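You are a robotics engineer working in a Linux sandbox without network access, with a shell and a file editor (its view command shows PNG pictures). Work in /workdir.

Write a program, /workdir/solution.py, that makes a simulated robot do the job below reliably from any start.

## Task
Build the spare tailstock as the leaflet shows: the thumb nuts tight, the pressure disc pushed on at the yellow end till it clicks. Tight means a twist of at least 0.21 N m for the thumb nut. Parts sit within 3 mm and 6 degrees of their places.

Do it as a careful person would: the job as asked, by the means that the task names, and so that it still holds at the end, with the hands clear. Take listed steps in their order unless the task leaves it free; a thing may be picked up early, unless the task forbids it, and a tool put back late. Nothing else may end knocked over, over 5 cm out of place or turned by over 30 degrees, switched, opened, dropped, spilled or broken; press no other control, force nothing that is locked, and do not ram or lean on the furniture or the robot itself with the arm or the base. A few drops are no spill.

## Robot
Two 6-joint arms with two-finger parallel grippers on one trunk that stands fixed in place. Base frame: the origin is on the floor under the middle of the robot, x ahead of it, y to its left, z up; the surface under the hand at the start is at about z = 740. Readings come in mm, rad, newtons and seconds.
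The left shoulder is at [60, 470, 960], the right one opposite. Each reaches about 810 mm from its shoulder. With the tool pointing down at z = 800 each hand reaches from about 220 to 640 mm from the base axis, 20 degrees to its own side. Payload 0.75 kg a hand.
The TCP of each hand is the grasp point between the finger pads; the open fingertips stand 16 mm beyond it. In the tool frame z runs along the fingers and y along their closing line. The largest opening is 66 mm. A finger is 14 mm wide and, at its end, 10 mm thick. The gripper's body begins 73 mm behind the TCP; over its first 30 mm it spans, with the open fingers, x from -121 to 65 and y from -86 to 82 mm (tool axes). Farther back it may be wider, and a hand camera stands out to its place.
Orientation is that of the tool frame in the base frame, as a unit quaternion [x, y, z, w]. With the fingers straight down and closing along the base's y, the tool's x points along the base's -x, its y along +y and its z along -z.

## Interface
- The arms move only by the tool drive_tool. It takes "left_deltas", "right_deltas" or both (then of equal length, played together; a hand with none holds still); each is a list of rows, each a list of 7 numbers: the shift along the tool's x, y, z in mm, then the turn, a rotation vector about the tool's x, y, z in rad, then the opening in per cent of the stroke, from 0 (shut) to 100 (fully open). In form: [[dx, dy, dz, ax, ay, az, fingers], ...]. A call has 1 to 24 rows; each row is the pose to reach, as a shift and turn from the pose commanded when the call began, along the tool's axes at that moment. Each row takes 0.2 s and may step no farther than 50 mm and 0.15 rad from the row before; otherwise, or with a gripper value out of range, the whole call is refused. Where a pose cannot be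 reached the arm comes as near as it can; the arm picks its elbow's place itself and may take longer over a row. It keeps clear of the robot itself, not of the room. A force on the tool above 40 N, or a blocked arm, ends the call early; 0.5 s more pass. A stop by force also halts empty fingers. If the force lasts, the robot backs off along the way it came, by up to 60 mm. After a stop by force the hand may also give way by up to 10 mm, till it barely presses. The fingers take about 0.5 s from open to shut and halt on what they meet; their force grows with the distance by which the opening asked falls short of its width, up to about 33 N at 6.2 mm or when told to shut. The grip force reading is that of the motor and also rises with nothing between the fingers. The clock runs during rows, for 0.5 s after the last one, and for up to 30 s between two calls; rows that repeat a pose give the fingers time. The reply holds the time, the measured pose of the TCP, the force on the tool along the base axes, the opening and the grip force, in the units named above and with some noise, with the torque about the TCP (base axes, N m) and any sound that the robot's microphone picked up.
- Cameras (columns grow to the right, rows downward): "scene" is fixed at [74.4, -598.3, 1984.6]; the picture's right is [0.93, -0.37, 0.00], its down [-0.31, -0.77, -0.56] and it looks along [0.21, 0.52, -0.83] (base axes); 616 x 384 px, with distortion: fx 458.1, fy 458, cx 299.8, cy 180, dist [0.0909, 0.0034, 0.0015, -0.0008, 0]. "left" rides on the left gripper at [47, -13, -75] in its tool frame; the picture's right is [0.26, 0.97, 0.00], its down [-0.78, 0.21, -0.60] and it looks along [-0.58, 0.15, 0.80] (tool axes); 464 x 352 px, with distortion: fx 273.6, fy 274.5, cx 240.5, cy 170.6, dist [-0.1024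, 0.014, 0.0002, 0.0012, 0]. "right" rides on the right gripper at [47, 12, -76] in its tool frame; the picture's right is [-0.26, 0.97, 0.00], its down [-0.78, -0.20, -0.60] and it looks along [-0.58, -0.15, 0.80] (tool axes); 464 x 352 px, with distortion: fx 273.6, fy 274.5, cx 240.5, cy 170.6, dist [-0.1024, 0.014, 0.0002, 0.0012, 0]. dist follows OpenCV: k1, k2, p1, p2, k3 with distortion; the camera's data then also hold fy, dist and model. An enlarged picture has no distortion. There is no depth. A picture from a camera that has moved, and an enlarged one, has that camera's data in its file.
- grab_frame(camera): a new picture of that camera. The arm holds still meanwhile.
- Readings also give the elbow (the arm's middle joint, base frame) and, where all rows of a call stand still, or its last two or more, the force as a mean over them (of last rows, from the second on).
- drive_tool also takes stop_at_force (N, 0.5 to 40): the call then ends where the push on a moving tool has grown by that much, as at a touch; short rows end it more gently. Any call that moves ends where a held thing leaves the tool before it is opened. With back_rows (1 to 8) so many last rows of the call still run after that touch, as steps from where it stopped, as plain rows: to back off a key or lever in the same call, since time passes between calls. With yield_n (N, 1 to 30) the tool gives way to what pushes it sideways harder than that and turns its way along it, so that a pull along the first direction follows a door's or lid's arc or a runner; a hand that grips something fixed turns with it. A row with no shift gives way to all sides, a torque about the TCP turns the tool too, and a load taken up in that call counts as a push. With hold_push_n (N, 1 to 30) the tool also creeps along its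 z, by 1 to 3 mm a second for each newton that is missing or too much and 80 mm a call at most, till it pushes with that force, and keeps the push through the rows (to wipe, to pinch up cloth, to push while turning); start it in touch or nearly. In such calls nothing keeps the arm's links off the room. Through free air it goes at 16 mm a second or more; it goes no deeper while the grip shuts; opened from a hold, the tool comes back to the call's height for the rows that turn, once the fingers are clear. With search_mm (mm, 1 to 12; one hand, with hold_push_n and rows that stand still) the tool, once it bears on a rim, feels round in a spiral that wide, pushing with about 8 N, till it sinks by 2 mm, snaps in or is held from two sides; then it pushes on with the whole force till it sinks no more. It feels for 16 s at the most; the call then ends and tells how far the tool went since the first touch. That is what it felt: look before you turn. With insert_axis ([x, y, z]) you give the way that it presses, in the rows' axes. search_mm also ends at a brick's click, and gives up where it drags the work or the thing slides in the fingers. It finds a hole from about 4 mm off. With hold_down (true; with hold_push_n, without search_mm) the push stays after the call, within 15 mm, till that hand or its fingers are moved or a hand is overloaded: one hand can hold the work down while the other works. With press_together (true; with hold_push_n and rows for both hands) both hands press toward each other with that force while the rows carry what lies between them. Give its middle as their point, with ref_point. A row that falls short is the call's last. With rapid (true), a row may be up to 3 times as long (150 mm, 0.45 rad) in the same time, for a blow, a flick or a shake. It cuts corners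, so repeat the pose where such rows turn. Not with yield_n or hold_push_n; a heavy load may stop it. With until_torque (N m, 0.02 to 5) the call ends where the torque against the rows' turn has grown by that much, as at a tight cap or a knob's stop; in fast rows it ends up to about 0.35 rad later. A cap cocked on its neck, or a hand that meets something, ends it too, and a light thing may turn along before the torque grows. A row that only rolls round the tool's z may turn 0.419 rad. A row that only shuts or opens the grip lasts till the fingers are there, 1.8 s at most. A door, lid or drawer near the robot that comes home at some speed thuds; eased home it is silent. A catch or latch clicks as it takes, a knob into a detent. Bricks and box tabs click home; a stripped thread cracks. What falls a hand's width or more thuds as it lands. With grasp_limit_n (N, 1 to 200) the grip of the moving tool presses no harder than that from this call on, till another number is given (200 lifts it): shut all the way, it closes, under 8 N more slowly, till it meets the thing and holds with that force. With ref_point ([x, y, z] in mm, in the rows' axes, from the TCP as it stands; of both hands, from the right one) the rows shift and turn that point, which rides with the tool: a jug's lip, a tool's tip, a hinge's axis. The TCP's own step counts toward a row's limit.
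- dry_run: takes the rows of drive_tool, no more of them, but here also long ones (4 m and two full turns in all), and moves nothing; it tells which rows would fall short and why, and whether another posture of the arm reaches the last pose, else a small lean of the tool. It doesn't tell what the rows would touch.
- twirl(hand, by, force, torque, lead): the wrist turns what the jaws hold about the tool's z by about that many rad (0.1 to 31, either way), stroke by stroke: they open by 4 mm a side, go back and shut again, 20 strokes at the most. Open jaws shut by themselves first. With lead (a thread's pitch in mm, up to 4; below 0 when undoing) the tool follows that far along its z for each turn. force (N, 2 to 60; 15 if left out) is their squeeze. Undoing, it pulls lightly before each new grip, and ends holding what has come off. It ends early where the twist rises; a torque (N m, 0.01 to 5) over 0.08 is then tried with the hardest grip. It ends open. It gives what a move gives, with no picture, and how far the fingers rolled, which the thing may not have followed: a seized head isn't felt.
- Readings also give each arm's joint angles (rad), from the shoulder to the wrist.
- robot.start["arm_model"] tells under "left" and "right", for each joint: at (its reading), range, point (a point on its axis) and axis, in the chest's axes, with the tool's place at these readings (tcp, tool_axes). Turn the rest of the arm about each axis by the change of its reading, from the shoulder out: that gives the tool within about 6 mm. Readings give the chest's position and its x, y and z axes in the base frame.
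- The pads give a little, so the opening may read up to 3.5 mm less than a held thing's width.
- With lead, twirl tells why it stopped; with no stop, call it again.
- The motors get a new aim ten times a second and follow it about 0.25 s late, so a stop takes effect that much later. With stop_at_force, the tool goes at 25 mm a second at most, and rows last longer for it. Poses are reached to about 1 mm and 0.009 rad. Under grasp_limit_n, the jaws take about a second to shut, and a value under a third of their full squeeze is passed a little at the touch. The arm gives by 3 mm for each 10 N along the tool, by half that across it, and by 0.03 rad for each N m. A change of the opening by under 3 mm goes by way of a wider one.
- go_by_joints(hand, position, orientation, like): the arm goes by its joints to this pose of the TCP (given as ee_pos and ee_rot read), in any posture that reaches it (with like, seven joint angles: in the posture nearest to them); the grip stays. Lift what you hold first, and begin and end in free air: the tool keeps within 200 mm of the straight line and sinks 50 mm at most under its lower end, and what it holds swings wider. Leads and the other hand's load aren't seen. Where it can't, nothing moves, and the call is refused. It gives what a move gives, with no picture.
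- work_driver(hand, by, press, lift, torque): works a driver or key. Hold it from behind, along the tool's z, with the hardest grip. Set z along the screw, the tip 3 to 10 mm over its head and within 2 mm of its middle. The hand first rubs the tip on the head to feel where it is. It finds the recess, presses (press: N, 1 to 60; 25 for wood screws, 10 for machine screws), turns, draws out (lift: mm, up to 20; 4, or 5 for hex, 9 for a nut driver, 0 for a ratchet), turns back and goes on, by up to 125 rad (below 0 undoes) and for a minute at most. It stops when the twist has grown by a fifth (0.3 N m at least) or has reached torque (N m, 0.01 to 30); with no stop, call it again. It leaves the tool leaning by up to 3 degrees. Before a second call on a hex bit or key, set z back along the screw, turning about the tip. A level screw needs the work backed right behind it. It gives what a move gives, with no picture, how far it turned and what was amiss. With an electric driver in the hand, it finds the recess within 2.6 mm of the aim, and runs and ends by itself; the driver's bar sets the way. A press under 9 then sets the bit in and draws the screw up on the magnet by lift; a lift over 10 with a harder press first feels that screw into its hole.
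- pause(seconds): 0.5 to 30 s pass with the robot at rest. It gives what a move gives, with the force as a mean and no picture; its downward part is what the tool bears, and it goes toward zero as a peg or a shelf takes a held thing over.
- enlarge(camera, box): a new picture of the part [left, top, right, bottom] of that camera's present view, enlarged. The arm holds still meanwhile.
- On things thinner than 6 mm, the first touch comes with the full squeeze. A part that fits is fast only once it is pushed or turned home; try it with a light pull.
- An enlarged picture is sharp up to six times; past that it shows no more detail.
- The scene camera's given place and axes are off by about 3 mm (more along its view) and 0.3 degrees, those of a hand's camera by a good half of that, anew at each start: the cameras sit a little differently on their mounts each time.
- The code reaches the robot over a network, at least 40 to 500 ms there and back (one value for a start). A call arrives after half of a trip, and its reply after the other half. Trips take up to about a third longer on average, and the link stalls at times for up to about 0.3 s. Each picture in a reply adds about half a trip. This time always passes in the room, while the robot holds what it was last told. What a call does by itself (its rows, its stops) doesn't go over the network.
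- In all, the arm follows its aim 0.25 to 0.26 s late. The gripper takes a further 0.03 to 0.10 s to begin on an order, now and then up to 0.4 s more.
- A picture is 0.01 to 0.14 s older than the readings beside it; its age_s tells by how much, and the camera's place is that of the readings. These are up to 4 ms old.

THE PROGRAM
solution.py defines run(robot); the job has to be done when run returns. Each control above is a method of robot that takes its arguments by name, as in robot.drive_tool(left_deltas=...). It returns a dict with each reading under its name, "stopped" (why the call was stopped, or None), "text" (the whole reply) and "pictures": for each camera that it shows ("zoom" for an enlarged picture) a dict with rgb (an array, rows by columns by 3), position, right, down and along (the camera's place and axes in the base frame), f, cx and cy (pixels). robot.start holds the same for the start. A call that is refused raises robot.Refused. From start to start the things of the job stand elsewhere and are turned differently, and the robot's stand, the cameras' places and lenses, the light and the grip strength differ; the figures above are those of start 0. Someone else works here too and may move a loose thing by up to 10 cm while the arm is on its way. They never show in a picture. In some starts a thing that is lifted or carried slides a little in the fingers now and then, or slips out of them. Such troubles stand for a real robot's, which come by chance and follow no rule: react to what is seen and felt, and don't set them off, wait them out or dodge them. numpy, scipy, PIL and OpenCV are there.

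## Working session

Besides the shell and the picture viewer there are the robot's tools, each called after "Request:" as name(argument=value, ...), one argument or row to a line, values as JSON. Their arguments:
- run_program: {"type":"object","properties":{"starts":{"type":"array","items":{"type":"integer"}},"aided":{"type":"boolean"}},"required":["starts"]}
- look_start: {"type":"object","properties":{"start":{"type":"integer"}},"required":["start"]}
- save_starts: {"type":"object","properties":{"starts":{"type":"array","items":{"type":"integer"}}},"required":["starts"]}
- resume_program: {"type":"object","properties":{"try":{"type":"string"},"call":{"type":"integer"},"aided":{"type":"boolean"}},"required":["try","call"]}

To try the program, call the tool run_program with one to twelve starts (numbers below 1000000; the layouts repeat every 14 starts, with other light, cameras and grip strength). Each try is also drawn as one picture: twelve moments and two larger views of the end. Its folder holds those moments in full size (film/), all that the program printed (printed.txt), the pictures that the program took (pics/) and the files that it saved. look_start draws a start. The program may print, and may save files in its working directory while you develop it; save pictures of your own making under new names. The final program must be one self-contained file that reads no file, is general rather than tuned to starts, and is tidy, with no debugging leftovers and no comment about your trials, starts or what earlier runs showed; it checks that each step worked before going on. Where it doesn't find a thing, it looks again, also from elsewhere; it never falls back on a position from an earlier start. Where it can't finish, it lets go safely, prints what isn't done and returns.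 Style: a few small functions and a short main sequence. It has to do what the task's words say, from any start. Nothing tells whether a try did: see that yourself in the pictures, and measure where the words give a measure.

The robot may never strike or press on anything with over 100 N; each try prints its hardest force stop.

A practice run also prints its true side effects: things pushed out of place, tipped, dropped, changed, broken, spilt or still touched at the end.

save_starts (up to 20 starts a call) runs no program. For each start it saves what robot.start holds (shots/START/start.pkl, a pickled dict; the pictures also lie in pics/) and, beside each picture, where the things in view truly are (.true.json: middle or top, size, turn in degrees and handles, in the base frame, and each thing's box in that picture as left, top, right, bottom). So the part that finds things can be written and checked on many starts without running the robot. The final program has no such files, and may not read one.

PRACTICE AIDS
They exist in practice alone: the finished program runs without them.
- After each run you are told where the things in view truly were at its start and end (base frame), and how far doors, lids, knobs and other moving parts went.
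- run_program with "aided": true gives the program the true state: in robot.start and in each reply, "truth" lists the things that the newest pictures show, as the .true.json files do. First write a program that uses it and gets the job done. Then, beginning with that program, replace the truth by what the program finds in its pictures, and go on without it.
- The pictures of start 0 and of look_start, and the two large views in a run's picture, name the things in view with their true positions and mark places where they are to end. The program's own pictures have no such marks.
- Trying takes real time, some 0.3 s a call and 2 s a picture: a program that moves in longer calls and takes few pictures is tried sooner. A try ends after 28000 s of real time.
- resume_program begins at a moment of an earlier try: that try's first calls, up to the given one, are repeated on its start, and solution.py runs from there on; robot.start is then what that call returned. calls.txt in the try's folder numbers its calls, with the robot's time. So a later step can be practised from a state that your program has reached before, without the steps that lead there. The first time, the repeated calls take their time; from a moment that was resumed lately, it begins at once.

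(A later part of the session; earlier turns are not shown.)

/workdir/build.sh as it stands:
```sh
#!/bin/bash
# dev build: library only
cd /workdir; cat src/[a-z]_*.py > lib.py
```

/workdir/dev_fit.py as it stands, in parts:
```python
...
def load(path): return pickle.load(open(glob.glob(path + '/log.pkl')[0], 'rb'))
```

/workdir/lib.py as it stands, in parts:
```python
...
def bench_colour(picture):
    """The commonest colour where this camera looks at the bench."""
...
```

View /workdir/tmp/o0.png

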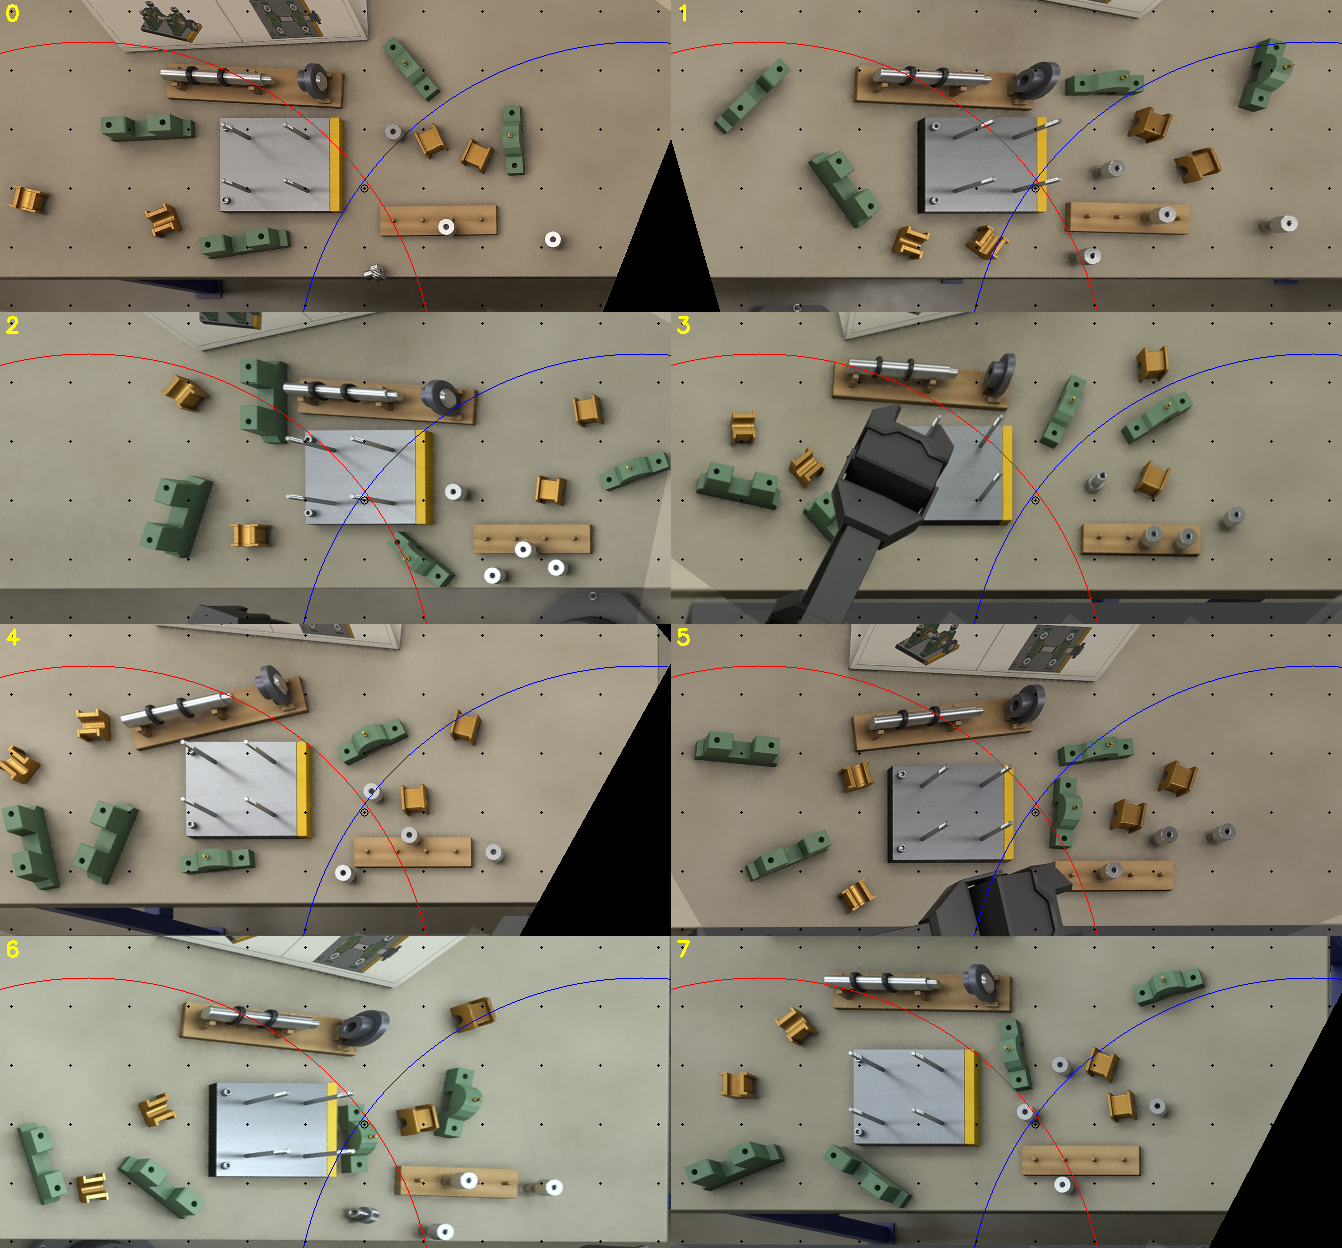

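View /workdir/tmp/o1.png

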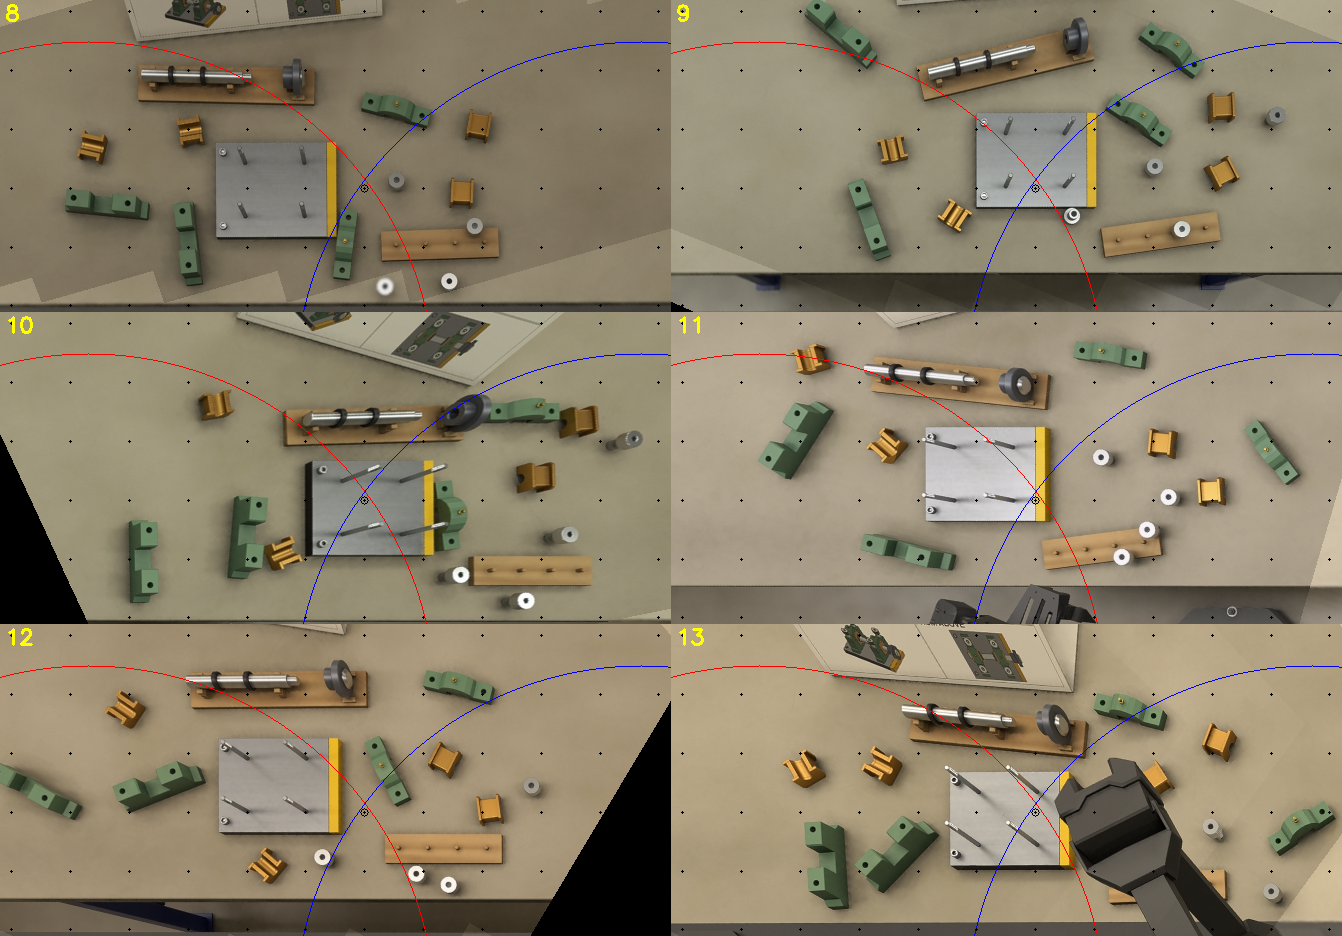

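```bash
cd /workdir; ./build.sh; cat > t.py <<'E'
from lib import *
import pickle,glob
for i in (0,1,2,8):
    log=pickle.load(open(glob.glob(f'runs/00[67]_start{i}/log.pkl')[0],'rb'))
    for p in log:
        print(i,p['rgb'].shape,p['rgb'].dtype,round(p['f']),round(p['cx']),round(p['cy']),p.get('box'),bench_colour(p).round(),[k for k in p] if i==0 and p is log[1] else '')
s=pickle.load(open('shots/3/start.pkl','rb')); print(s.keys()); print({k:v for k,v in s['pictures']['left'].items() if k!='rgb'})
E
python3 t.py; ls shots/3 shots/3/pics; python3 -c "
import json
d=json.load(open('/workdir/shots/3/pics/000_scene.true.json'))
print(json.dumps(d)[:3500])"; ls runs/009_start12 runs/010_start8
```

```text
0 (384, 616, 3) uint8 458 300 180 None [180. 163. 139.] 
0 (385, 616, 3) uint8 1263 30 -164 [np.float64(288.76387127361494), np.float64(240.92824848012452), np.float64(516.3068413377127), np.float64(382.77321683176996)] [150. 135. 113.] ['position', 'right', 'down', 'along', 'f', 'cx', 'cy', 'age_s', 'rgb', 'cam', 'tag', 'state', 'truth', 'box']
0 (385, 616, 3) uint8 1363 115 7 [np.float64(261.27630656577173), np.float64(177.5828397278016), np.float64(469.8267116329074), np.float64(307.58828704237965)] [147. 133. 111.] 
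0 (385, 616, 3) uint8 1473 196 176 [np.float64(238.633754093812), np.float64(124.90065092991739), np.float64(431.1178865142909), np.float64(244.8907594517744)] [143. 128. 107.] 
0 (385, 616, 3) uint8 1582 278 346 [np.float64(219.40221543096456), np.float64(79.90030731353835), np.float64(398.1184363005342), np.float64(191.30782162184153)] [145. 130. 109.] 
0 (385, 616, 3) uint8 1665 339 474 [np.float64(206.3033000920588), np.float64(49.16634143527701), np.float64(375.65901691543326), np.float64(154.73873633815978)] [147. 132. 111.] 
1 (384, 616, 3) uint8 403 300 180 None [175. 163. 142.] 
1 (385, 616, 3) uint8 1434 268 422 [np.float64(223.96580145181196), np.float64(61.02573518792058), np.float64(397.96318038663054), np.float64(169.4916337446906)] [152. 141. 120.] 
1 (385, 616, 3) uint8 1274 329 284 [np.float64(195.4167229732814), np.float64(90.14582709717345), np.float64(391.17282081661585), np.float64(212.17560237613517)] [148. 137. 117.] 
1 (385, 616, 3) uint8 1113 387 146 [np.float64(158.72987965102513), np.float64(127.4333401888912), np.float64(382.4644286109493), np.float64(266.9042278522206)] [148. 137. 116.] 
1 (385, 616, 3) uint8 966 446 6 [np.float64(109.52384009768082), np.float64(177.53884648522614), np.float64(370.5681634124843), np.float64(340.2677753048439)] [152. 141. 120.] 
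1 (385, 616, 3) uint8 850 494 -34 [np.float64(57.78586647815371), np.float64(197.2001740099479), np.float64(357.443920670529), 384] [154. 144. 122.] 
2 (384, 616, 3) uint8 378 300 180 None [177. 172. 152.] 
2 (385, 616, 3) uint8 916 192 -6 [np.float64(219.68933083467627), np.float64(183.0057947751058), np.float64(477.9612306436933), np.float64(344.0064595911164)] [152. 147. 129.] 
2 (385, 616, 3) uint8 1063 237 144 [np.float64(215.22203143493863), np.float64(128.62279145264353), np.float64(435.9665555442278), np.float64(266.2297675207718)] [149. 145. 126.] 
2 (385, 616, 3) uint8 1207 280 292 [np.float64(212.08134547052515), np.float64(88.36460373098748), np.float64(404.8205180600739), np.float64(208.5136983322646)] [149. 144. 126.] 
2 (385, 616, 3) uint8 1368 323 442 [np.float64(209.63540459549435), np.float64(57.00318789634233), np.float64(380.675156164853), np.float64(163.62537069282564)] [153. 149. 131.] 
2 (385, 616, 3) uint8 1490 360 559 [np.float64(208.0456697921186), np.float64(37.02556775232205), np.float64(365.39637802036486), np.float64(135.11432093356646)] [156. 152. 134.] 
8 (384, 616, 3) uint8 531 300 180 None [147. 136. 112.] 
8 (385, 616, 3) uint8 1434 -157 194 [np.float64(360.6747881538777), np.float64(107.98622727081677), np.float64(589.9645086487043), np.float64(250.92007900785154)] [128. 117.  94.] 
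8 (385, 616, 3) uint8 1453 52 251 [np.float64(281.283727843232), np.float64(87.817071699838), np.float64(507.6466884993363), np.float64(228.92644977117578)] [128. 117.  94.] 
8 (385, 616, 3) uint8 1464 261 308 [np.float64(204.99787595708187), np.float64(68.2520730032496), np.float64(428.50785209946457), np.float64(207.58296722187777)] [125. 114.  92.] 
8 (385, 616, 3) uint8 1489 470 365 [np.float64(130.72966628546484), np.float64(49.01990885180382), np.float64(351.4576784587874), np.float64(186.61659176504386)] [127. 116.  94.] 
8 (385, 616, 3) uint8 1501 631 410 [np.float64(74.12275634723389), np.float64(34.236565500975644), np.float64(292.7480495438948), np.float64(170.5224625586344)] [129. 118.  95.] 
dict_keys(['stopped', 'text', 'clock', 'left_ee_pos', 'left_ee_rot', 'left_wrist_force', 'left_moment', 'left_gripper_width', 'left_finger_force', 'left_joint angles', 'left_elbow', 'right_ee_pos', 'right_ee_rot', 'right_wrist_force', 'right_moment', 'right_gripper_width', 'right_finger_force', 'right_joint angles', 'right_elbow', 'chest position', 'chest axes', 'pictures'])
{'position': array([ 299.2,  220.2, 1111.2]), 'right': array([-0.2541,  0.9672,  0.0061]), 'down': array([0.7794, 0.2011, 0.5934]), 'along': array([ 0.5727,  0.1556, -0.8049]), 'f': 273.6, 'cx': 240.5, 'cy': 170.6, 'fy': 274.5, 'dist': array([-0.1024,  0.014 ,  0.0002,  0.0012,  0.    ]), 'model': 'radial', 'age_s': 0.038}
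shots/3:
pics
start.pkl

shots/3/pics:
000_left.json
000_left.png
000_left.true.json
000_right.json
000_right.png
000_right.true.json
000_scene.json
000_scene.png
000_scene.true.json
{"time_s": 0.0, "things": [{"name": "bearing half", "centre": [520.0, 502.0, 750.0], "size": [37.0, 46.0, 21.0], "yaw": -89.0, "tilt": 0, "foot_top_z": [740.0, 761.0], "box": [174, 230, 192, 248]}, {"name": "bearing half", "centre": [432.0, -196.0, 750.0], "size": [37.0, 46.0, 21.0], "yaw": -113.0, "tilt": 180, "foot_top_z": [740.0, 761.0], "box": [357, 156, 371, 170]}, {"name": "bearing block", "centre": [341.0, 340.0, 761.0], "size": [28.0, 140.0, 42.0], "yaw": 132.0, "tilt": 0, "foot_top_z": [740.0, 782.0], "box": [234, 239, 279, 261]}, {"name": "bearing cap", "centre": [540.0, -206.0, 759.0], "size": [28.0, 116.0, 38.0], "yaw": -150.0, "tilt": 0, "foot_top_z": [740.0, 778.0], "box": [339, 135, 354, 159]}, {"name": "bearing half", "centre": [452.0, 393.0, 750.0], "size": [37.0, 46.0, 21.0], "yaw": -50.0, "tilt": 0, "foot_top_z": [740.0, 761.0], "box": [214, 229, 232, 244]}, {"name": "bearing half", "centre": [629.0, -196.0, 750.0], "size": [37.0, 46.0, 21.0], "yaw": -85.0, "tilt": 180, "foot_top_z": [740.0, 761.0], "box": [323, 128, 338, 141]}, {"name": "bearing block", "centre": [415.0, 509.0, 761.0], "size": [28.0, 140.0, 42.0], "yaw": 168.0, "tilt": 0, "foot_top_z": [740.0, 782.0], "box": [174, 247, 220, 275]}, {"name": "bearing cap", "centre": [550.0, -45.0, 759.0], "size": [28.0, 116.0, 38.0], "yaw": 66.0, "tilt": 0, "foot_top_z": [740.0, 778.0], "box": [305, 150, 319, 176]}, {"name": "steel spindle", "centre": [601.0, 240.0, 773.0], "size": [30.0, 30.0, 184.0], "yaw": 176.0, "tilt": 90, "foot_top_z": [757.0, 789.0], "box": [213, 172, 260, 197]}, {"name": "thumb nut", "centre": [428.0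, -101.0, 753.0], "size": [28.0, 27.0, 27.0], "yaw": 127.0, "tilt": 180, "foot_top_z": [740.0, 767.0], "box": [341, 170, 349, 180]}, {"name": "thumb nut", "centre": [324.0, -181.0, 762.0], "size": [28.0, 27.0, 27.0], "yaw": -85.0, "tilt": 0, "foot_top_z": [749.0, 776.0], "box": [378, 175, 386, 184]}, {"name": "thumb nut", "centre": [320.0, -239.0, 762.0], "size": [28.0, 27.0, 27.0], "yaw": -15.0, "tilt": 0, "foot_top_z": [749.0, 776.0], "box": [390, 168, 399, 177]}, {"name": "thumb nut", "centre": [362.0, -327.0, 753.0], "size": [28.0, 27.0, 27.0], "yaw": 148.0, "tilt": 0, "foot_top_z": [740.0, 767.0], "box": [400, 153, 408, 162]}, {"name": "pressure disc", "centre": [589.0, 79.0, 777.0], "size": [56.0, 56.0, 35.0], "yaw": 178.0, "tilt": 90, "foot_top_z": [748.0, 806.0], "box": [279, 159, 285, 172]}, {"name": "nut board", "centre": [333.0, -180.0, 748.0], "size": [200.0, 50.0, 17.0], "yaw": -91.0, "tilt": 0, "foot_top_z": [740.0, 757.0], "box": [353, 166, 405, 200]}, {"name": "spindle rest", "centre": [597.0, 196.0, 755.0], "size": [300.0, 60.0, 31.0], "yaw": -94.0, "tilt": 0, "foot_top_z": [740.0, 771.0], "box": [208, 166, 291, 208]}]}
runs/009_start12:
calls.txt
film
film.png
log.pkl
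pics
printed.txt
solution.py

runs/010_start8:
calls.txt
film
film.png
log.pkl
pics
printed.txt
solution.py
```

```bash
cd /workdir; cat runs/009_start12/solution.py | sed -n '/^def run/,$p'; cat runs/010_start8/solution.py | sed -n '/^def run/,$p'; python3 - <<'E'
import pickle,numpy as np
np.set_printoptions(precision=1,suppress=True,linewidth=160)
for r in ('009_start12','010_start8'):
    L=pickle.load(open(f'runs/{r}/log.pkl','rb')); print(len(L), L[0].keys())
L=pickle.load(open('runs/008_start24/log.pkl','rb')); print(len(L),L[0].keys(),L[0]['state'].keys()); print([(p['tag'],p['cam'],bool(p['box'])) for p in L])
E
```

```text
def run(robot):
    rng = np.random.default_rng(0)
    try:
        for side, P in (('left', (445, 150, 900)), ('right', (330, -350, 900))):
            A = JArm(robot, side)
            T = pose(P) @ DOWN; A.jump(T); q0 = ik(A.S, T); print(A.r['text'])
            for _ in range(6): A.pause(.5, 'creep')
            A.pause(5, 'creep')
            for k in list(range(1, 11)) + list(range(9, -11, -1)) + list(range(-9, 1)):
                A.play([q0 + k * np.array([.003, .006, -.006, .004, .004, .004])], 'ramp')
            for _ in range(4): A.pause(.5, 'creep2')
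            F = np.array([.006, .022, -.02, .008, .012, .008])
            for n, rep in ((8, 1), (8, 2)):
                for t in range(5):
                    q = q0 + rng.normal(size=6) * .015
                    A.play([q + F * a * (-1) ** k for k, a in enumerate(np.linspace(1.5, .4, n)) for _ in range(rep)] + [q], f'dither{rep}')
            A.jump(pose((300, 470 if side == 'left' else -470, 1000)) @ DOWN)
    finally:
        pickle.dump(LOG, open('log.pkl', 'wb'))
def run(robot):
    try:
        sc = robot.start['pictures']['scene']
        R = JArm(robot, 'right'); R.jump(pose((250, -700, 1000)) @ DOWN)
        A = JArm(robot, 'left')
        for side in ('left',):
            P = np.array([520, 380, 960.]); v = unit(P - sc['position'])
            z = np.array([1, -.3, 0.]); z = unit(z - (z @ v) * v)
            for roll in (0, np.pi / 2, np.pi / 4, -np.pi / 2):
                T = frame(-v, z, P) @ turned(Z, roll); A.jump(T); q = ik(A.S, T)
                for g in (100, 43, 0) if roll == 0 else (43,):
                    A.g = g; A.play([q] * 4)
                    c = A.fk(A.q()) @ [0, 0, -70, 1]
                    zoom(robot, A, 'scene', sc, c[:3], 420, f'roll{roll:.1f} g{g}')
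                    c = A.fk(A.q()) @ [0, 0, -30, 1]
                    zoom(robot, A, 'scene', sc, c[:3], 150, f'roll{roll:.1f} g{g}')
        A.g = 100
        disc = np.array([590, 120, 777.])
        for yaw, pitch, d in ((-.6, .5, 170), (-.6, .9, 190), (0, .8, 190), (-1.2, .9, 200)):
            Rt = turned(Z, yaw) @ DOWN @ turned(Y, -pitch)
            ray = unit(np.array([-.28, .06, 1.]))
            T = pose(disc - Rt[:3, :3] @ (ray * d + [47, -13, -75.])) @ Rt
            print(T[:3, 3], norm(T[:3, 3] - HAND * T[:3, 2] - A.S))
            try: A.jump(T)
            except robot.Refused as e: print(e); continue
            A.play([ik(A.S, T)] * 2)
            p = shot(robot, A, 'left', 'disc'); zoom(robot, A, 'left', p, disc, 130, 'disc')
        zoom(robot, A, 'scene', sc, disc, 100, 'disc')
    finally:
        pickle.dump(PICS, open('log.pkl', 'wb'))
126 dict_keys(['tag', 'side', 'q', 'cmd', 'r'])Traceback (most recent call last):
  File "<stdin>", line 4, in <module>
IndexError: list index out of range
```

```bash
cd /workdir; python3 - <<'E'
import pickle,numpy as np
np.set_printoptions(precision=0,suppress=True,linewidth=160)
L=pickle.load(open(f'runs/009_start12/log.pkl','rb'))
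for l in L[:66]: print(l['tag'],l['side'][0],round(l['r']['clock'],1),(l['cmd']-L[0]['cmd'])*1e3,(l['q']-l['cmd'])*1e3, l['r'][l['side']+'_wrist_force'])
L=pickle.load(open('runs/008_start24/log.pkl','rb')); print(len(L),L[0].keys(),L[0]['state'].keys()); print([(p['tag'],p['cam'],p['box'] is not None) for p in L][:12])
E
```

```text
jump l 1.5 [0. 0. 0. 0. 0. 0.] [ 2.  2. 20. -2.  3.  7.] [-12.1, 10.8, -1.4]
creep l 2.7 [0. 0. 0. 0. 0. 0.] [ 2.  3. 17. -2.  2.  5.] [-11.9, 11.7, 0.1]
creep l 3.9 [0. 0. 0. 0. 0. 0.] [ 2.  5. 17. -2.  2.  5.] [-11.2, 10.2, 0.8]
creep l 5.2 [0. 0. 0. 0. 0. 0.] [ 0.  5. 15. -2.  2.  5.] [-10.1, 9.0, 1.0]
creep l 6.4 [0. 0. 0. 0. 0. 0.] [ 0.  5. 13. -2.  2.  5.] [-9.1, 7.8, -0.3]
creep l 7.6 [0. 0. 0. 0. 0. 0.] [ 0.  5. 13. -2. -0.  5.] [-8.1, 6.7, 0.3]
creep l 8.8 [0. 0. 0. 0. 0. 0.] [ 0.  5. 13. -2. -0.  5.] [-6.6, 7.5, 1.2]
creep l 14.6 [0. 0. 0. 0. 0. 0.] [ 0.  7. 10. -2. -0.  5.] [-4.3, 3.7, 1.5]
ramp l 15.5 [ 3.  6. -6.  4.  4.  4.] [-3.  8. 12. -4. -1.  1.] [-15.0, 11.3, -2.1]
ramp l 16.4 [  6.  12. -12.   8.   8.   8.] [-4.  5. 15.  1. -3. -1.] [-14.9, 11.7, -1.4]
ramp l 17.4 [  9.  18. -18.  12.  12.  12.] [-4. 12.  8. -2.  2. -1.] [-14.9, 11.8, -2.6]
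ramp l 18.3 [ 12.  24. -24.  16.  16.  16.] [-1.  7. 11. -6. -1. -2.] [-13.3, 10.7, -1.1]
ramp l 19.2 [ 15.  30. -30.  20.  20.  20.] [-4.  7. 15. -1. -5. -2.] [-15.5, 11.6, -1.8]
ramp l 20.2 [ 18.  36. -36.  24.  24.  24.] [-4.  9. 11. -5. -0. -3.] [-16.1, 12.5, -2.6]
ramp l 21.1 [ 21.  42. -42.  28.  28.  28.] [-2.  7. 13. -9. -2. -3.] [-15.5, 11.9, -1.8]
ramp l 22.1 [ 24.  48. -48.  32.  32.  32.] [-3.  6. 16. -2. -6. -2.] [-15.4, 12.5, -2.1]
ramp l 23.0 [ 27.  54. -54.  36.  36.  36.] [-2. 11.  9. -6. -0. -4.] [-16.6, 11.7, -2.0]
ramp l 23.9 [ 30.  60. -60.  40.  40.  40.] [-4.  6. 14. -0. -4. -1.] [-16.4, 12.0, -2.7]
ramp l 24.9 [ 27.  54. -54.  36.  36.  36.] [-1. 12.  6.  1. -0.  4.] [-9.0, 6.3, 0.0]
ramp l 25.9 [ 24.  48. -48.  32.  32.  32.] [ 2. 18. -0.  5.  6.  8.] [-6.6, 5.5, -0.4]
ramp l 26.8 [ 21.  42. -42.  28.  28.  28.] [ 2. 24. -4.  5.  5.  2.] [8.0, -6.3, 1.9]
ramp l 27.8 [ 18.  36. -36.  24.  24.  24.] [ 1. 30. -5.  6.  9.  4.] [13.5, -8.8, 1.4]
ramp l 28.7 [ 15.  30. -30.  20.  20.  20.] [ 3. 36. -6.  6.  8. -1.] [13.1, -10.1, 1.1]
ramp l 29.7 [ 12.  24. -24.  16.  16.  16.] [ 2. 42.  2. -0. -1.  2.] [13.2, -10.7, -2.5]
ramp l 30.7 [  9.  18. -18.  12.  12.  12.] [ 0. 48. -2.  4.  3.  4.] [16.1, -13.4, -1.8]
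ramp l 31.6 [  6.  12. -12.   8.   8.   8.] [ 3. 44.  4. -1.  1.  4.] [17.1, -13.0, -1.0]
ramp l 32.5 [ 3.  6. -6.  4.  4.  4.] [ 2. 46. -0.  3.  3.  3.] [16.0, -12.9, -2.2]
ramp l 33.7 [0. 0. 0. 0. 0. 0.] [ 2. 42.  4. -0. -2.  4.] [10.0, -8.1, -3.0]
ramp l 34.6 [-3. -6.  6. -4. -4. -4.] [ 1. 48. -2.  4.  2.  6.] [15.0, -11.5, -2.0]
ramp l 35.6 [ -6. -12.  12.  -8.  -8.  -8.] [ 4. 49. -6. -1.  6.  6.] [15.3, -11.6, -1.7]
ramp l 36.6 [ -9. -18.  18. -12. -12. -12.] [ 0. 42.  4.  3.  1.  3.] [16.7, -13.1, 0.0]
ramp l 37.5 [-12. -24.  24. -16. -16. -16.] [ 3. 47. -2. -1.  5.  2.] [13.1, -10.9, -1.4]
ramp l 38.5 [-15. -30.  30. -20. -20. -20.] [ 1. 44.  1.  3.  4.  3.] [16.0, -13.8, 0.1]
ramp l 39.4 [-18. -36.  36. -24. -24. -24.] [ 2. 46. -5. -0.  6.  5.] [12.5, -9.2, -2.6]
ramp l 40.3 [-21. -42.  42. -28. -28. -28.] [ 0. 42. -1.  4.  5.  5.] [15.3, -12.1, -0.1]
ramp l 41.2 [-24. -48.  48. -32. -32. -32.] [ 1. 43. -4.  1.  9.  2.] [16.0, -13.3, -0.6]
ramp l 42.2 [-27. -54.  54. -36. -36. -36.] [ 3. 42. -3. -1.  6.  5.] [15.5, -12.9, -0.4]
ramp l 43.1 [-30. -60.  60. -40. -40. -40.] [ 0. 46. -7.  2.  8.  5.] [16.1, -12.5, -1.1]
ramp l 44.0 [-27. -54.  54. -36. -36. -36.] [-3. 38.  1. -2.  4. -1.] [13.6, -13.7, -0.9]
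ramp l 45.0 [-24. -48.  48. -32. -32. -32.] [ 0. 32.  7. -6. -0.  1.] [5.3, -6.5, -0.9]
ramp l 45.9 [-21. -42.  42. -28. -28. -28.] [-3. 25. 13. -5. -4. -3.] [-4.6, 3.7, -4.2]
ramp l 46.8 [-18. -36.  36. -24. -24. -24.] [-3. 19. 19. -4. -6.  1.] [-7.9, 6.4, -3.2]
ramp l 47.8 [-15. -30.  30. -20. -20. -20.] [-2. 13. 18. -3. -5. -1.] [-11.7, 9.1, -3.6]
ramp l 48.8 [-12. -24.  24. -16. -16. -16.] [-2.  7. 15. -7. -2. -1.] [-13.4, 10.2, -2.1]
ramp l 49.7 [ -9. -18.  18. -12. -12. -12.] [-3.  1. 16. -0. -2. -2.] [-9.7, 9.0, -0.3]
ramp l 50.6 [ -6. -12.  12.  -8.  -8.  -8.] [-3.  2. 22. -2. -6. -2.] [-14.5, 11.0, -1.9]
ramp l 51.6 [-3. -6.  6. -4. -4. -4.] [  0.   2.  21.  -6. -10.  -3.] [-15.1, 11.4, -1.1]
ramp l 52.5 [0. 0. 0. 0. 0. 0.] [-3.  7. 13. -0. -2. -2.] [-15.2, 12.4, -2.1]
creep2 l 53.8 [0. 0. 0. 0. 0. 0.] [-2.  7. 13. -0. -2. -2.] [-14.5, 11.2, -2.4]
creep2 l 55.0 [0. 0. 0. 0. 0. 0.] [-2.  7. 11. -0. -2. -2.] [-12.7, 10.2, -1.4]
creep2 l 56.2 [0. 0. 0. 0. 0. 0.] [-2.  7. 10. -0. -0. -2.] [-11.8, 8.7, -2.1]
creep2 l 57.5 [0. 0. 0. 0. 0. 0.] [-2.  9. 10. -0. -0. -2.] [-10.3, 8.0, -0.3]
dither1 l 60.0 [ 2. -2. 10.  2. -8.  5.] [ 1. 25.  8. -4.  1.  6.] [2.5, -2.5, 0.1]
dither1 l 62.5 [ 20.  14. -11. -19.  -9.   1.] [-0. 24.  4. -0. -0. -0.] [-6.7, 4.9, -3.4]
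dither1 l 65.1 [-35.  -3. -19. -11.  -8.  -5.] [ 0. 36.  0.  1.  3. -2.] [4.7, -3.1, -4.0]
dither1 l 67.6 [  6.  16.  -2.  20. -10.   5.] [ 1. 18.  6. -3.  3.  6.] [-3.6, 4.2, -0.1]
dither1 l 70.2 [ 14.   1. -11. -14.  -7.   3.] [-1. 32.  8. -2. -6.  2.] [2.0, -2.2, -3.0]
dither2 l 74.3 [-15.  -3.  -2.   8.   3.   5.] [-1. 24.  3.  1.  1. -3.] [-4.8, 4.3, -1.8]
dither2 l 78.4 [-10.  -2.  12.  22. -19.  23.] [ 0. 28.  8. -1.  4.  4.] [-3.7, 3.0, -3.2]
dither2 l 82.6 [20. 12.  4. -5. 22. 29.] [-1. 26.  6. -0.  2. -3.] [1.3, -0.7, -0.3]
dither2 l 86.8 [ 27.  20.   5. -18.  -0.  10.] [ 3. 24.  7. -1. -0.  3.] [2.8, -2.0, 0.5]
dither2 l 91.0 [-19.   6.   6.  10. -18. -10.] [ 1. 24.  8. -1.  1.  3.] [8.4, -8.3, 0.5]
jump l 92.9 [ 693. -941.  874.   -0.   67.  693.] [-5. 23. -6.  3. -2. -5.] [10.8, -0.6, 2.3]
jump r 95.7 [1112. -622.  923.   -0. -301. 1112.] [ 4. 27. -1.  2.  1.  3.] [10.8, 6.0, -1.3]
creep r 96.9 [1112. -622.  923.   -0. -301. 1112.] [ 3. 25.  1.  2.  1.  1.] [9.4, 5.4, 0.3]
creep r 98.2 [1112. -622.  923.   -0. -301. 1112.] [ 3. 25.  1.  2.  1.  1.] [9.1, 6.1, -1.6]
74 dict_keys(['position', 'right', 'down', 'along', 'f', 'cx', 'cy', 'fy', 'dist', 'model', 'age_s', 'rgb', 'cam', 'tag', 'state', 'truth', 'box']) dict_keys(['stopped', 'clock', 'left_ee_pos', 'left_ee_rot', 'left_wrist_force', 'left_moment', 'left_gripper_width', 'left_finger_force', 'left_joint angles', 'left_elbow', 'right_ee_pos', 'right_ee_rot', 'right_wrist_force', 'right_moment', 'right_gripper_width', 'right_finger_force', 'right_joint angles', 'right_elbow', 'chest position', 'chest axes', "left joints allow a turn about the tool's z of", "right joints allow a turn about the tool's z of"])
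[('parked', 'scene', False), ('plate', 'scene', True), ('pose', 'left', False), ('pose', 'left', False), ('pose', 'left', False), ('pose', 'left', False), ('pose', 'left', False), ('pose', 'left', False), ('pose', 'left', False), ('pose', 'left', False), ('pose', 'left', False), ('pose', 'left', False)]
```

```bash
cd /workdir; cat runs/009_start12/printed.txt | head -30; echo ----; grep -h -i -E "stop|short|refus" runs/*/printed.txt | sort | uniq -c | sort -rn | head -20 | cut -c1-600; head -20 runs/011_start0/calls.txt | cut -c1-250; python3 -c "
import pickle
s=pickle.load(open('shots/3/start.pkl','rb')); print(s['text'])"
```

```text
clock: 1.5
left_ee_pos: [441.0, 154.3, 892.9]
left_ee_rot: [0.002, 1.0, 0.007, -0.01]
left_wrist_force: [-12.1, 10.8, -1.4]
left_moment: [0.18, 0.35, 0.0]
left_gripper_width: 66.2
left_finger_force: 0.1
left_joint angles: [0.691, 0.571, 0.0, 1.295, 0.002, 1.3, 0.686]
left_elbow: [224.4, 338.4, 1180.3]
right_ee_pos: [353.7, -4.9, 982.3]
right_ee_rot: [-0.001, 1.0, -0.008, -0.005]
right_wrist_force: [2.8, 4.8, 2.8]
right_moment: [0.05, -0.06, -0.03]
right_gripper_width: 66.2
right_finger_force: 0.1
right_joint angles: [1.009, 0.824, 0.0, 0.539, 0.0, 1.798, 1.005]
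right_elbow: [200.6, -249.0, 1121.0]
chest position: [0.4, 0.9, 959.3]
chest axes: [[1.0, 0.0, 0.0], [0.0, 1.0, 0.0], [0.0, 0.0, 1.0]]
clock: 95.7
left_ee_pos: [301.3, 469.5, 994.3]
left_ee_rot: [0.0, 1.0, 0.002, -0.009]
left_wrist_force: [10.1, -1.7, 0.8]
left_moment: [0.02, -0.2, 0.01]
left_gripper_width: 66.2
left_finger_force: 0.1
left_joint angles: [0.003, -0.351, 0.0, 2.147, -0.003, 1.365, 0.003]
left_elbow: [13.1, 471.9, 1259.6]
right_ee_pos: [327.1, -349.0, 892.7]
right_ee_rot: [0.0, 1.0, -0.005, -0.012]
----
      1 left hand would fall short: row 2 (row 2: joint 2 at its end (1 is at the shoulder); short by 364.0 mm and 0.0 rad; no clear posture reaches the last pose from here)
      1 dict_keys(['stopped', 'text', 'left hand would fall short', 'truth', 'pictures'])
      1 dict_keys(['stopped', 'text', 'clock', 'left_ee_pos', 'left_ee_rot', 'left_wrist_force', 'left_moment', 'left_gripper_width', 'left_finger_force', 'left_joint angles', 'left_elbow', 'right_ee_pos', 'right_ee_rot', 'right_wrist_force', 'right_moment', 'right_gripper_width', 'right_finger_force', 'right_joint angles', 'right_elbow', 'chest position', 'chest axes', 'truth', 'pictures', 'arm_model'])
      1 dict_keys(['stopped', 'text', 'clock', 'left_ee_pos', 'left_ee_rot', 'left_wrist_force', 'left_moment', 'left_gripper_width', 'left_finger_force', 'left_joint angles', 'left_elbow', 'right_ee_pos', 'right_ee_rot', 'right_wrist_force', 'right_moment', 'right_gripper_width', 'right_finger_force', 'right_joint angles', 'right_elbow', "left joints allow a turn about the tool's z of", 'chest position', 'chest axes', 'truth', 'pictures']) dict_keys([])
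      1 dict_keys(['stopped', 'text', 'clock', 'left_ee_pos', 'left_ee_rot', 'left_wrist_force', 'left_mean force', 'left_moment', 'left_gripper_width', 'left_finger_force', 'left_joint angles', 'left_elbow', 'right_ee_pos', 'right_ee_rot', 'right_wrist_force', 'right_mean force', 'right_moment', 'right_gripper_width', 'right_finger_force', 'right_joint angles', 'right_elbow', 'chest position', 'chest axes', 'truth', 'pictures'])
      1 dict_keys(['stopped', 'text', '4.31 times; it has an f, cx and cy of its own', 'truth', 'pictures'])
      1 ['Refused', '__class__', '__delattr__', '__dict__', '__dir__', '__doc__', '__eq__', '__firstlineno__', '__format__', '__ge__', '__getattr__', '__getattribute__', '__getstate__', '__gt__', '__hash__', '__init__', '__init_subclass__', '__le__', '__lt__', '__module__', '__ne__', '__new__', '__reduce__', '__reduce_ex__', '__repr__', '__setattr__', '__sizeof__', '__static_attributes__', '__str__', '__subclasshook__', '__weakref__', '_answer', '_n', 'start']
      1 STOP stopped in row 7 (left hand): the force on the tool passed its limit at 45 N (the readings are from after the stop); the commanded pose is now the measured one
      1 Refused: it found no way there; nothing moved
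      1 Refused: -3 is not a number from 0 to 352
1 3.0 s go_by_joints
2 4.1 s go_by_joints
3 8.0 s drive_tool
4 9.1 s pause
5 9.2 s enlarge
6 9.3 s enlarge
7 10.6 s drive_tool
8 11.7 s pause
9 11.8 s enlarge
10 11.9 s enlarge
11 13.2 s drive_tool
12 14.3 s pause
13 14.3 s enlarge
14 14.5 s enlarge
15 17.8 s drive_tool
16 18.9 s pause
17 19.0 s enlarge
18 19.2 s enlarge
19 21.2 s drive_tool
20 22.4 s pause
clock: 0.0
left_ee_pos: [347.4, 234.7, 1033.8]
left_ee_rot: [0.001, 1.0, 0.003, -0.004]
left_wrist_force: [-1.0, 0.1, -0.6]
left_moment: [0.02, 0.01, 0.04]
left_gripper_width: 66.2
left_finger_force: 0.1
left_joint angles: [0.688, 0.047, 0.0, 1.6, 0.002, 1.504, 0.686]
left_elbow: [113.4, 423.4, 1259.7]
right_ee_pos: [282.8, -63.2, 1045.8]
right_ee_rot: [0.0, 1.0, -0.006, -0.004]
right_wrist_force: [0.4, 0.4, 1.2]
right_moment: [-0.01, 0.05, 0.01]
right_gripper_width: 65.9
right_finger_force: 0.1
right_joint angles: [1.068, 0.389, 0.0, 1.079, 0.002, 1.689, 1.068]
right_elbow: [139.0, -321.7, 1214.8]
chest position: [0.6, 0.3, 960.0]
chest axes: [[1.0, -0.0002, 0.0], [0.0002, 1.0, 0.0], [0.0, 0.0, 1.0]]
```

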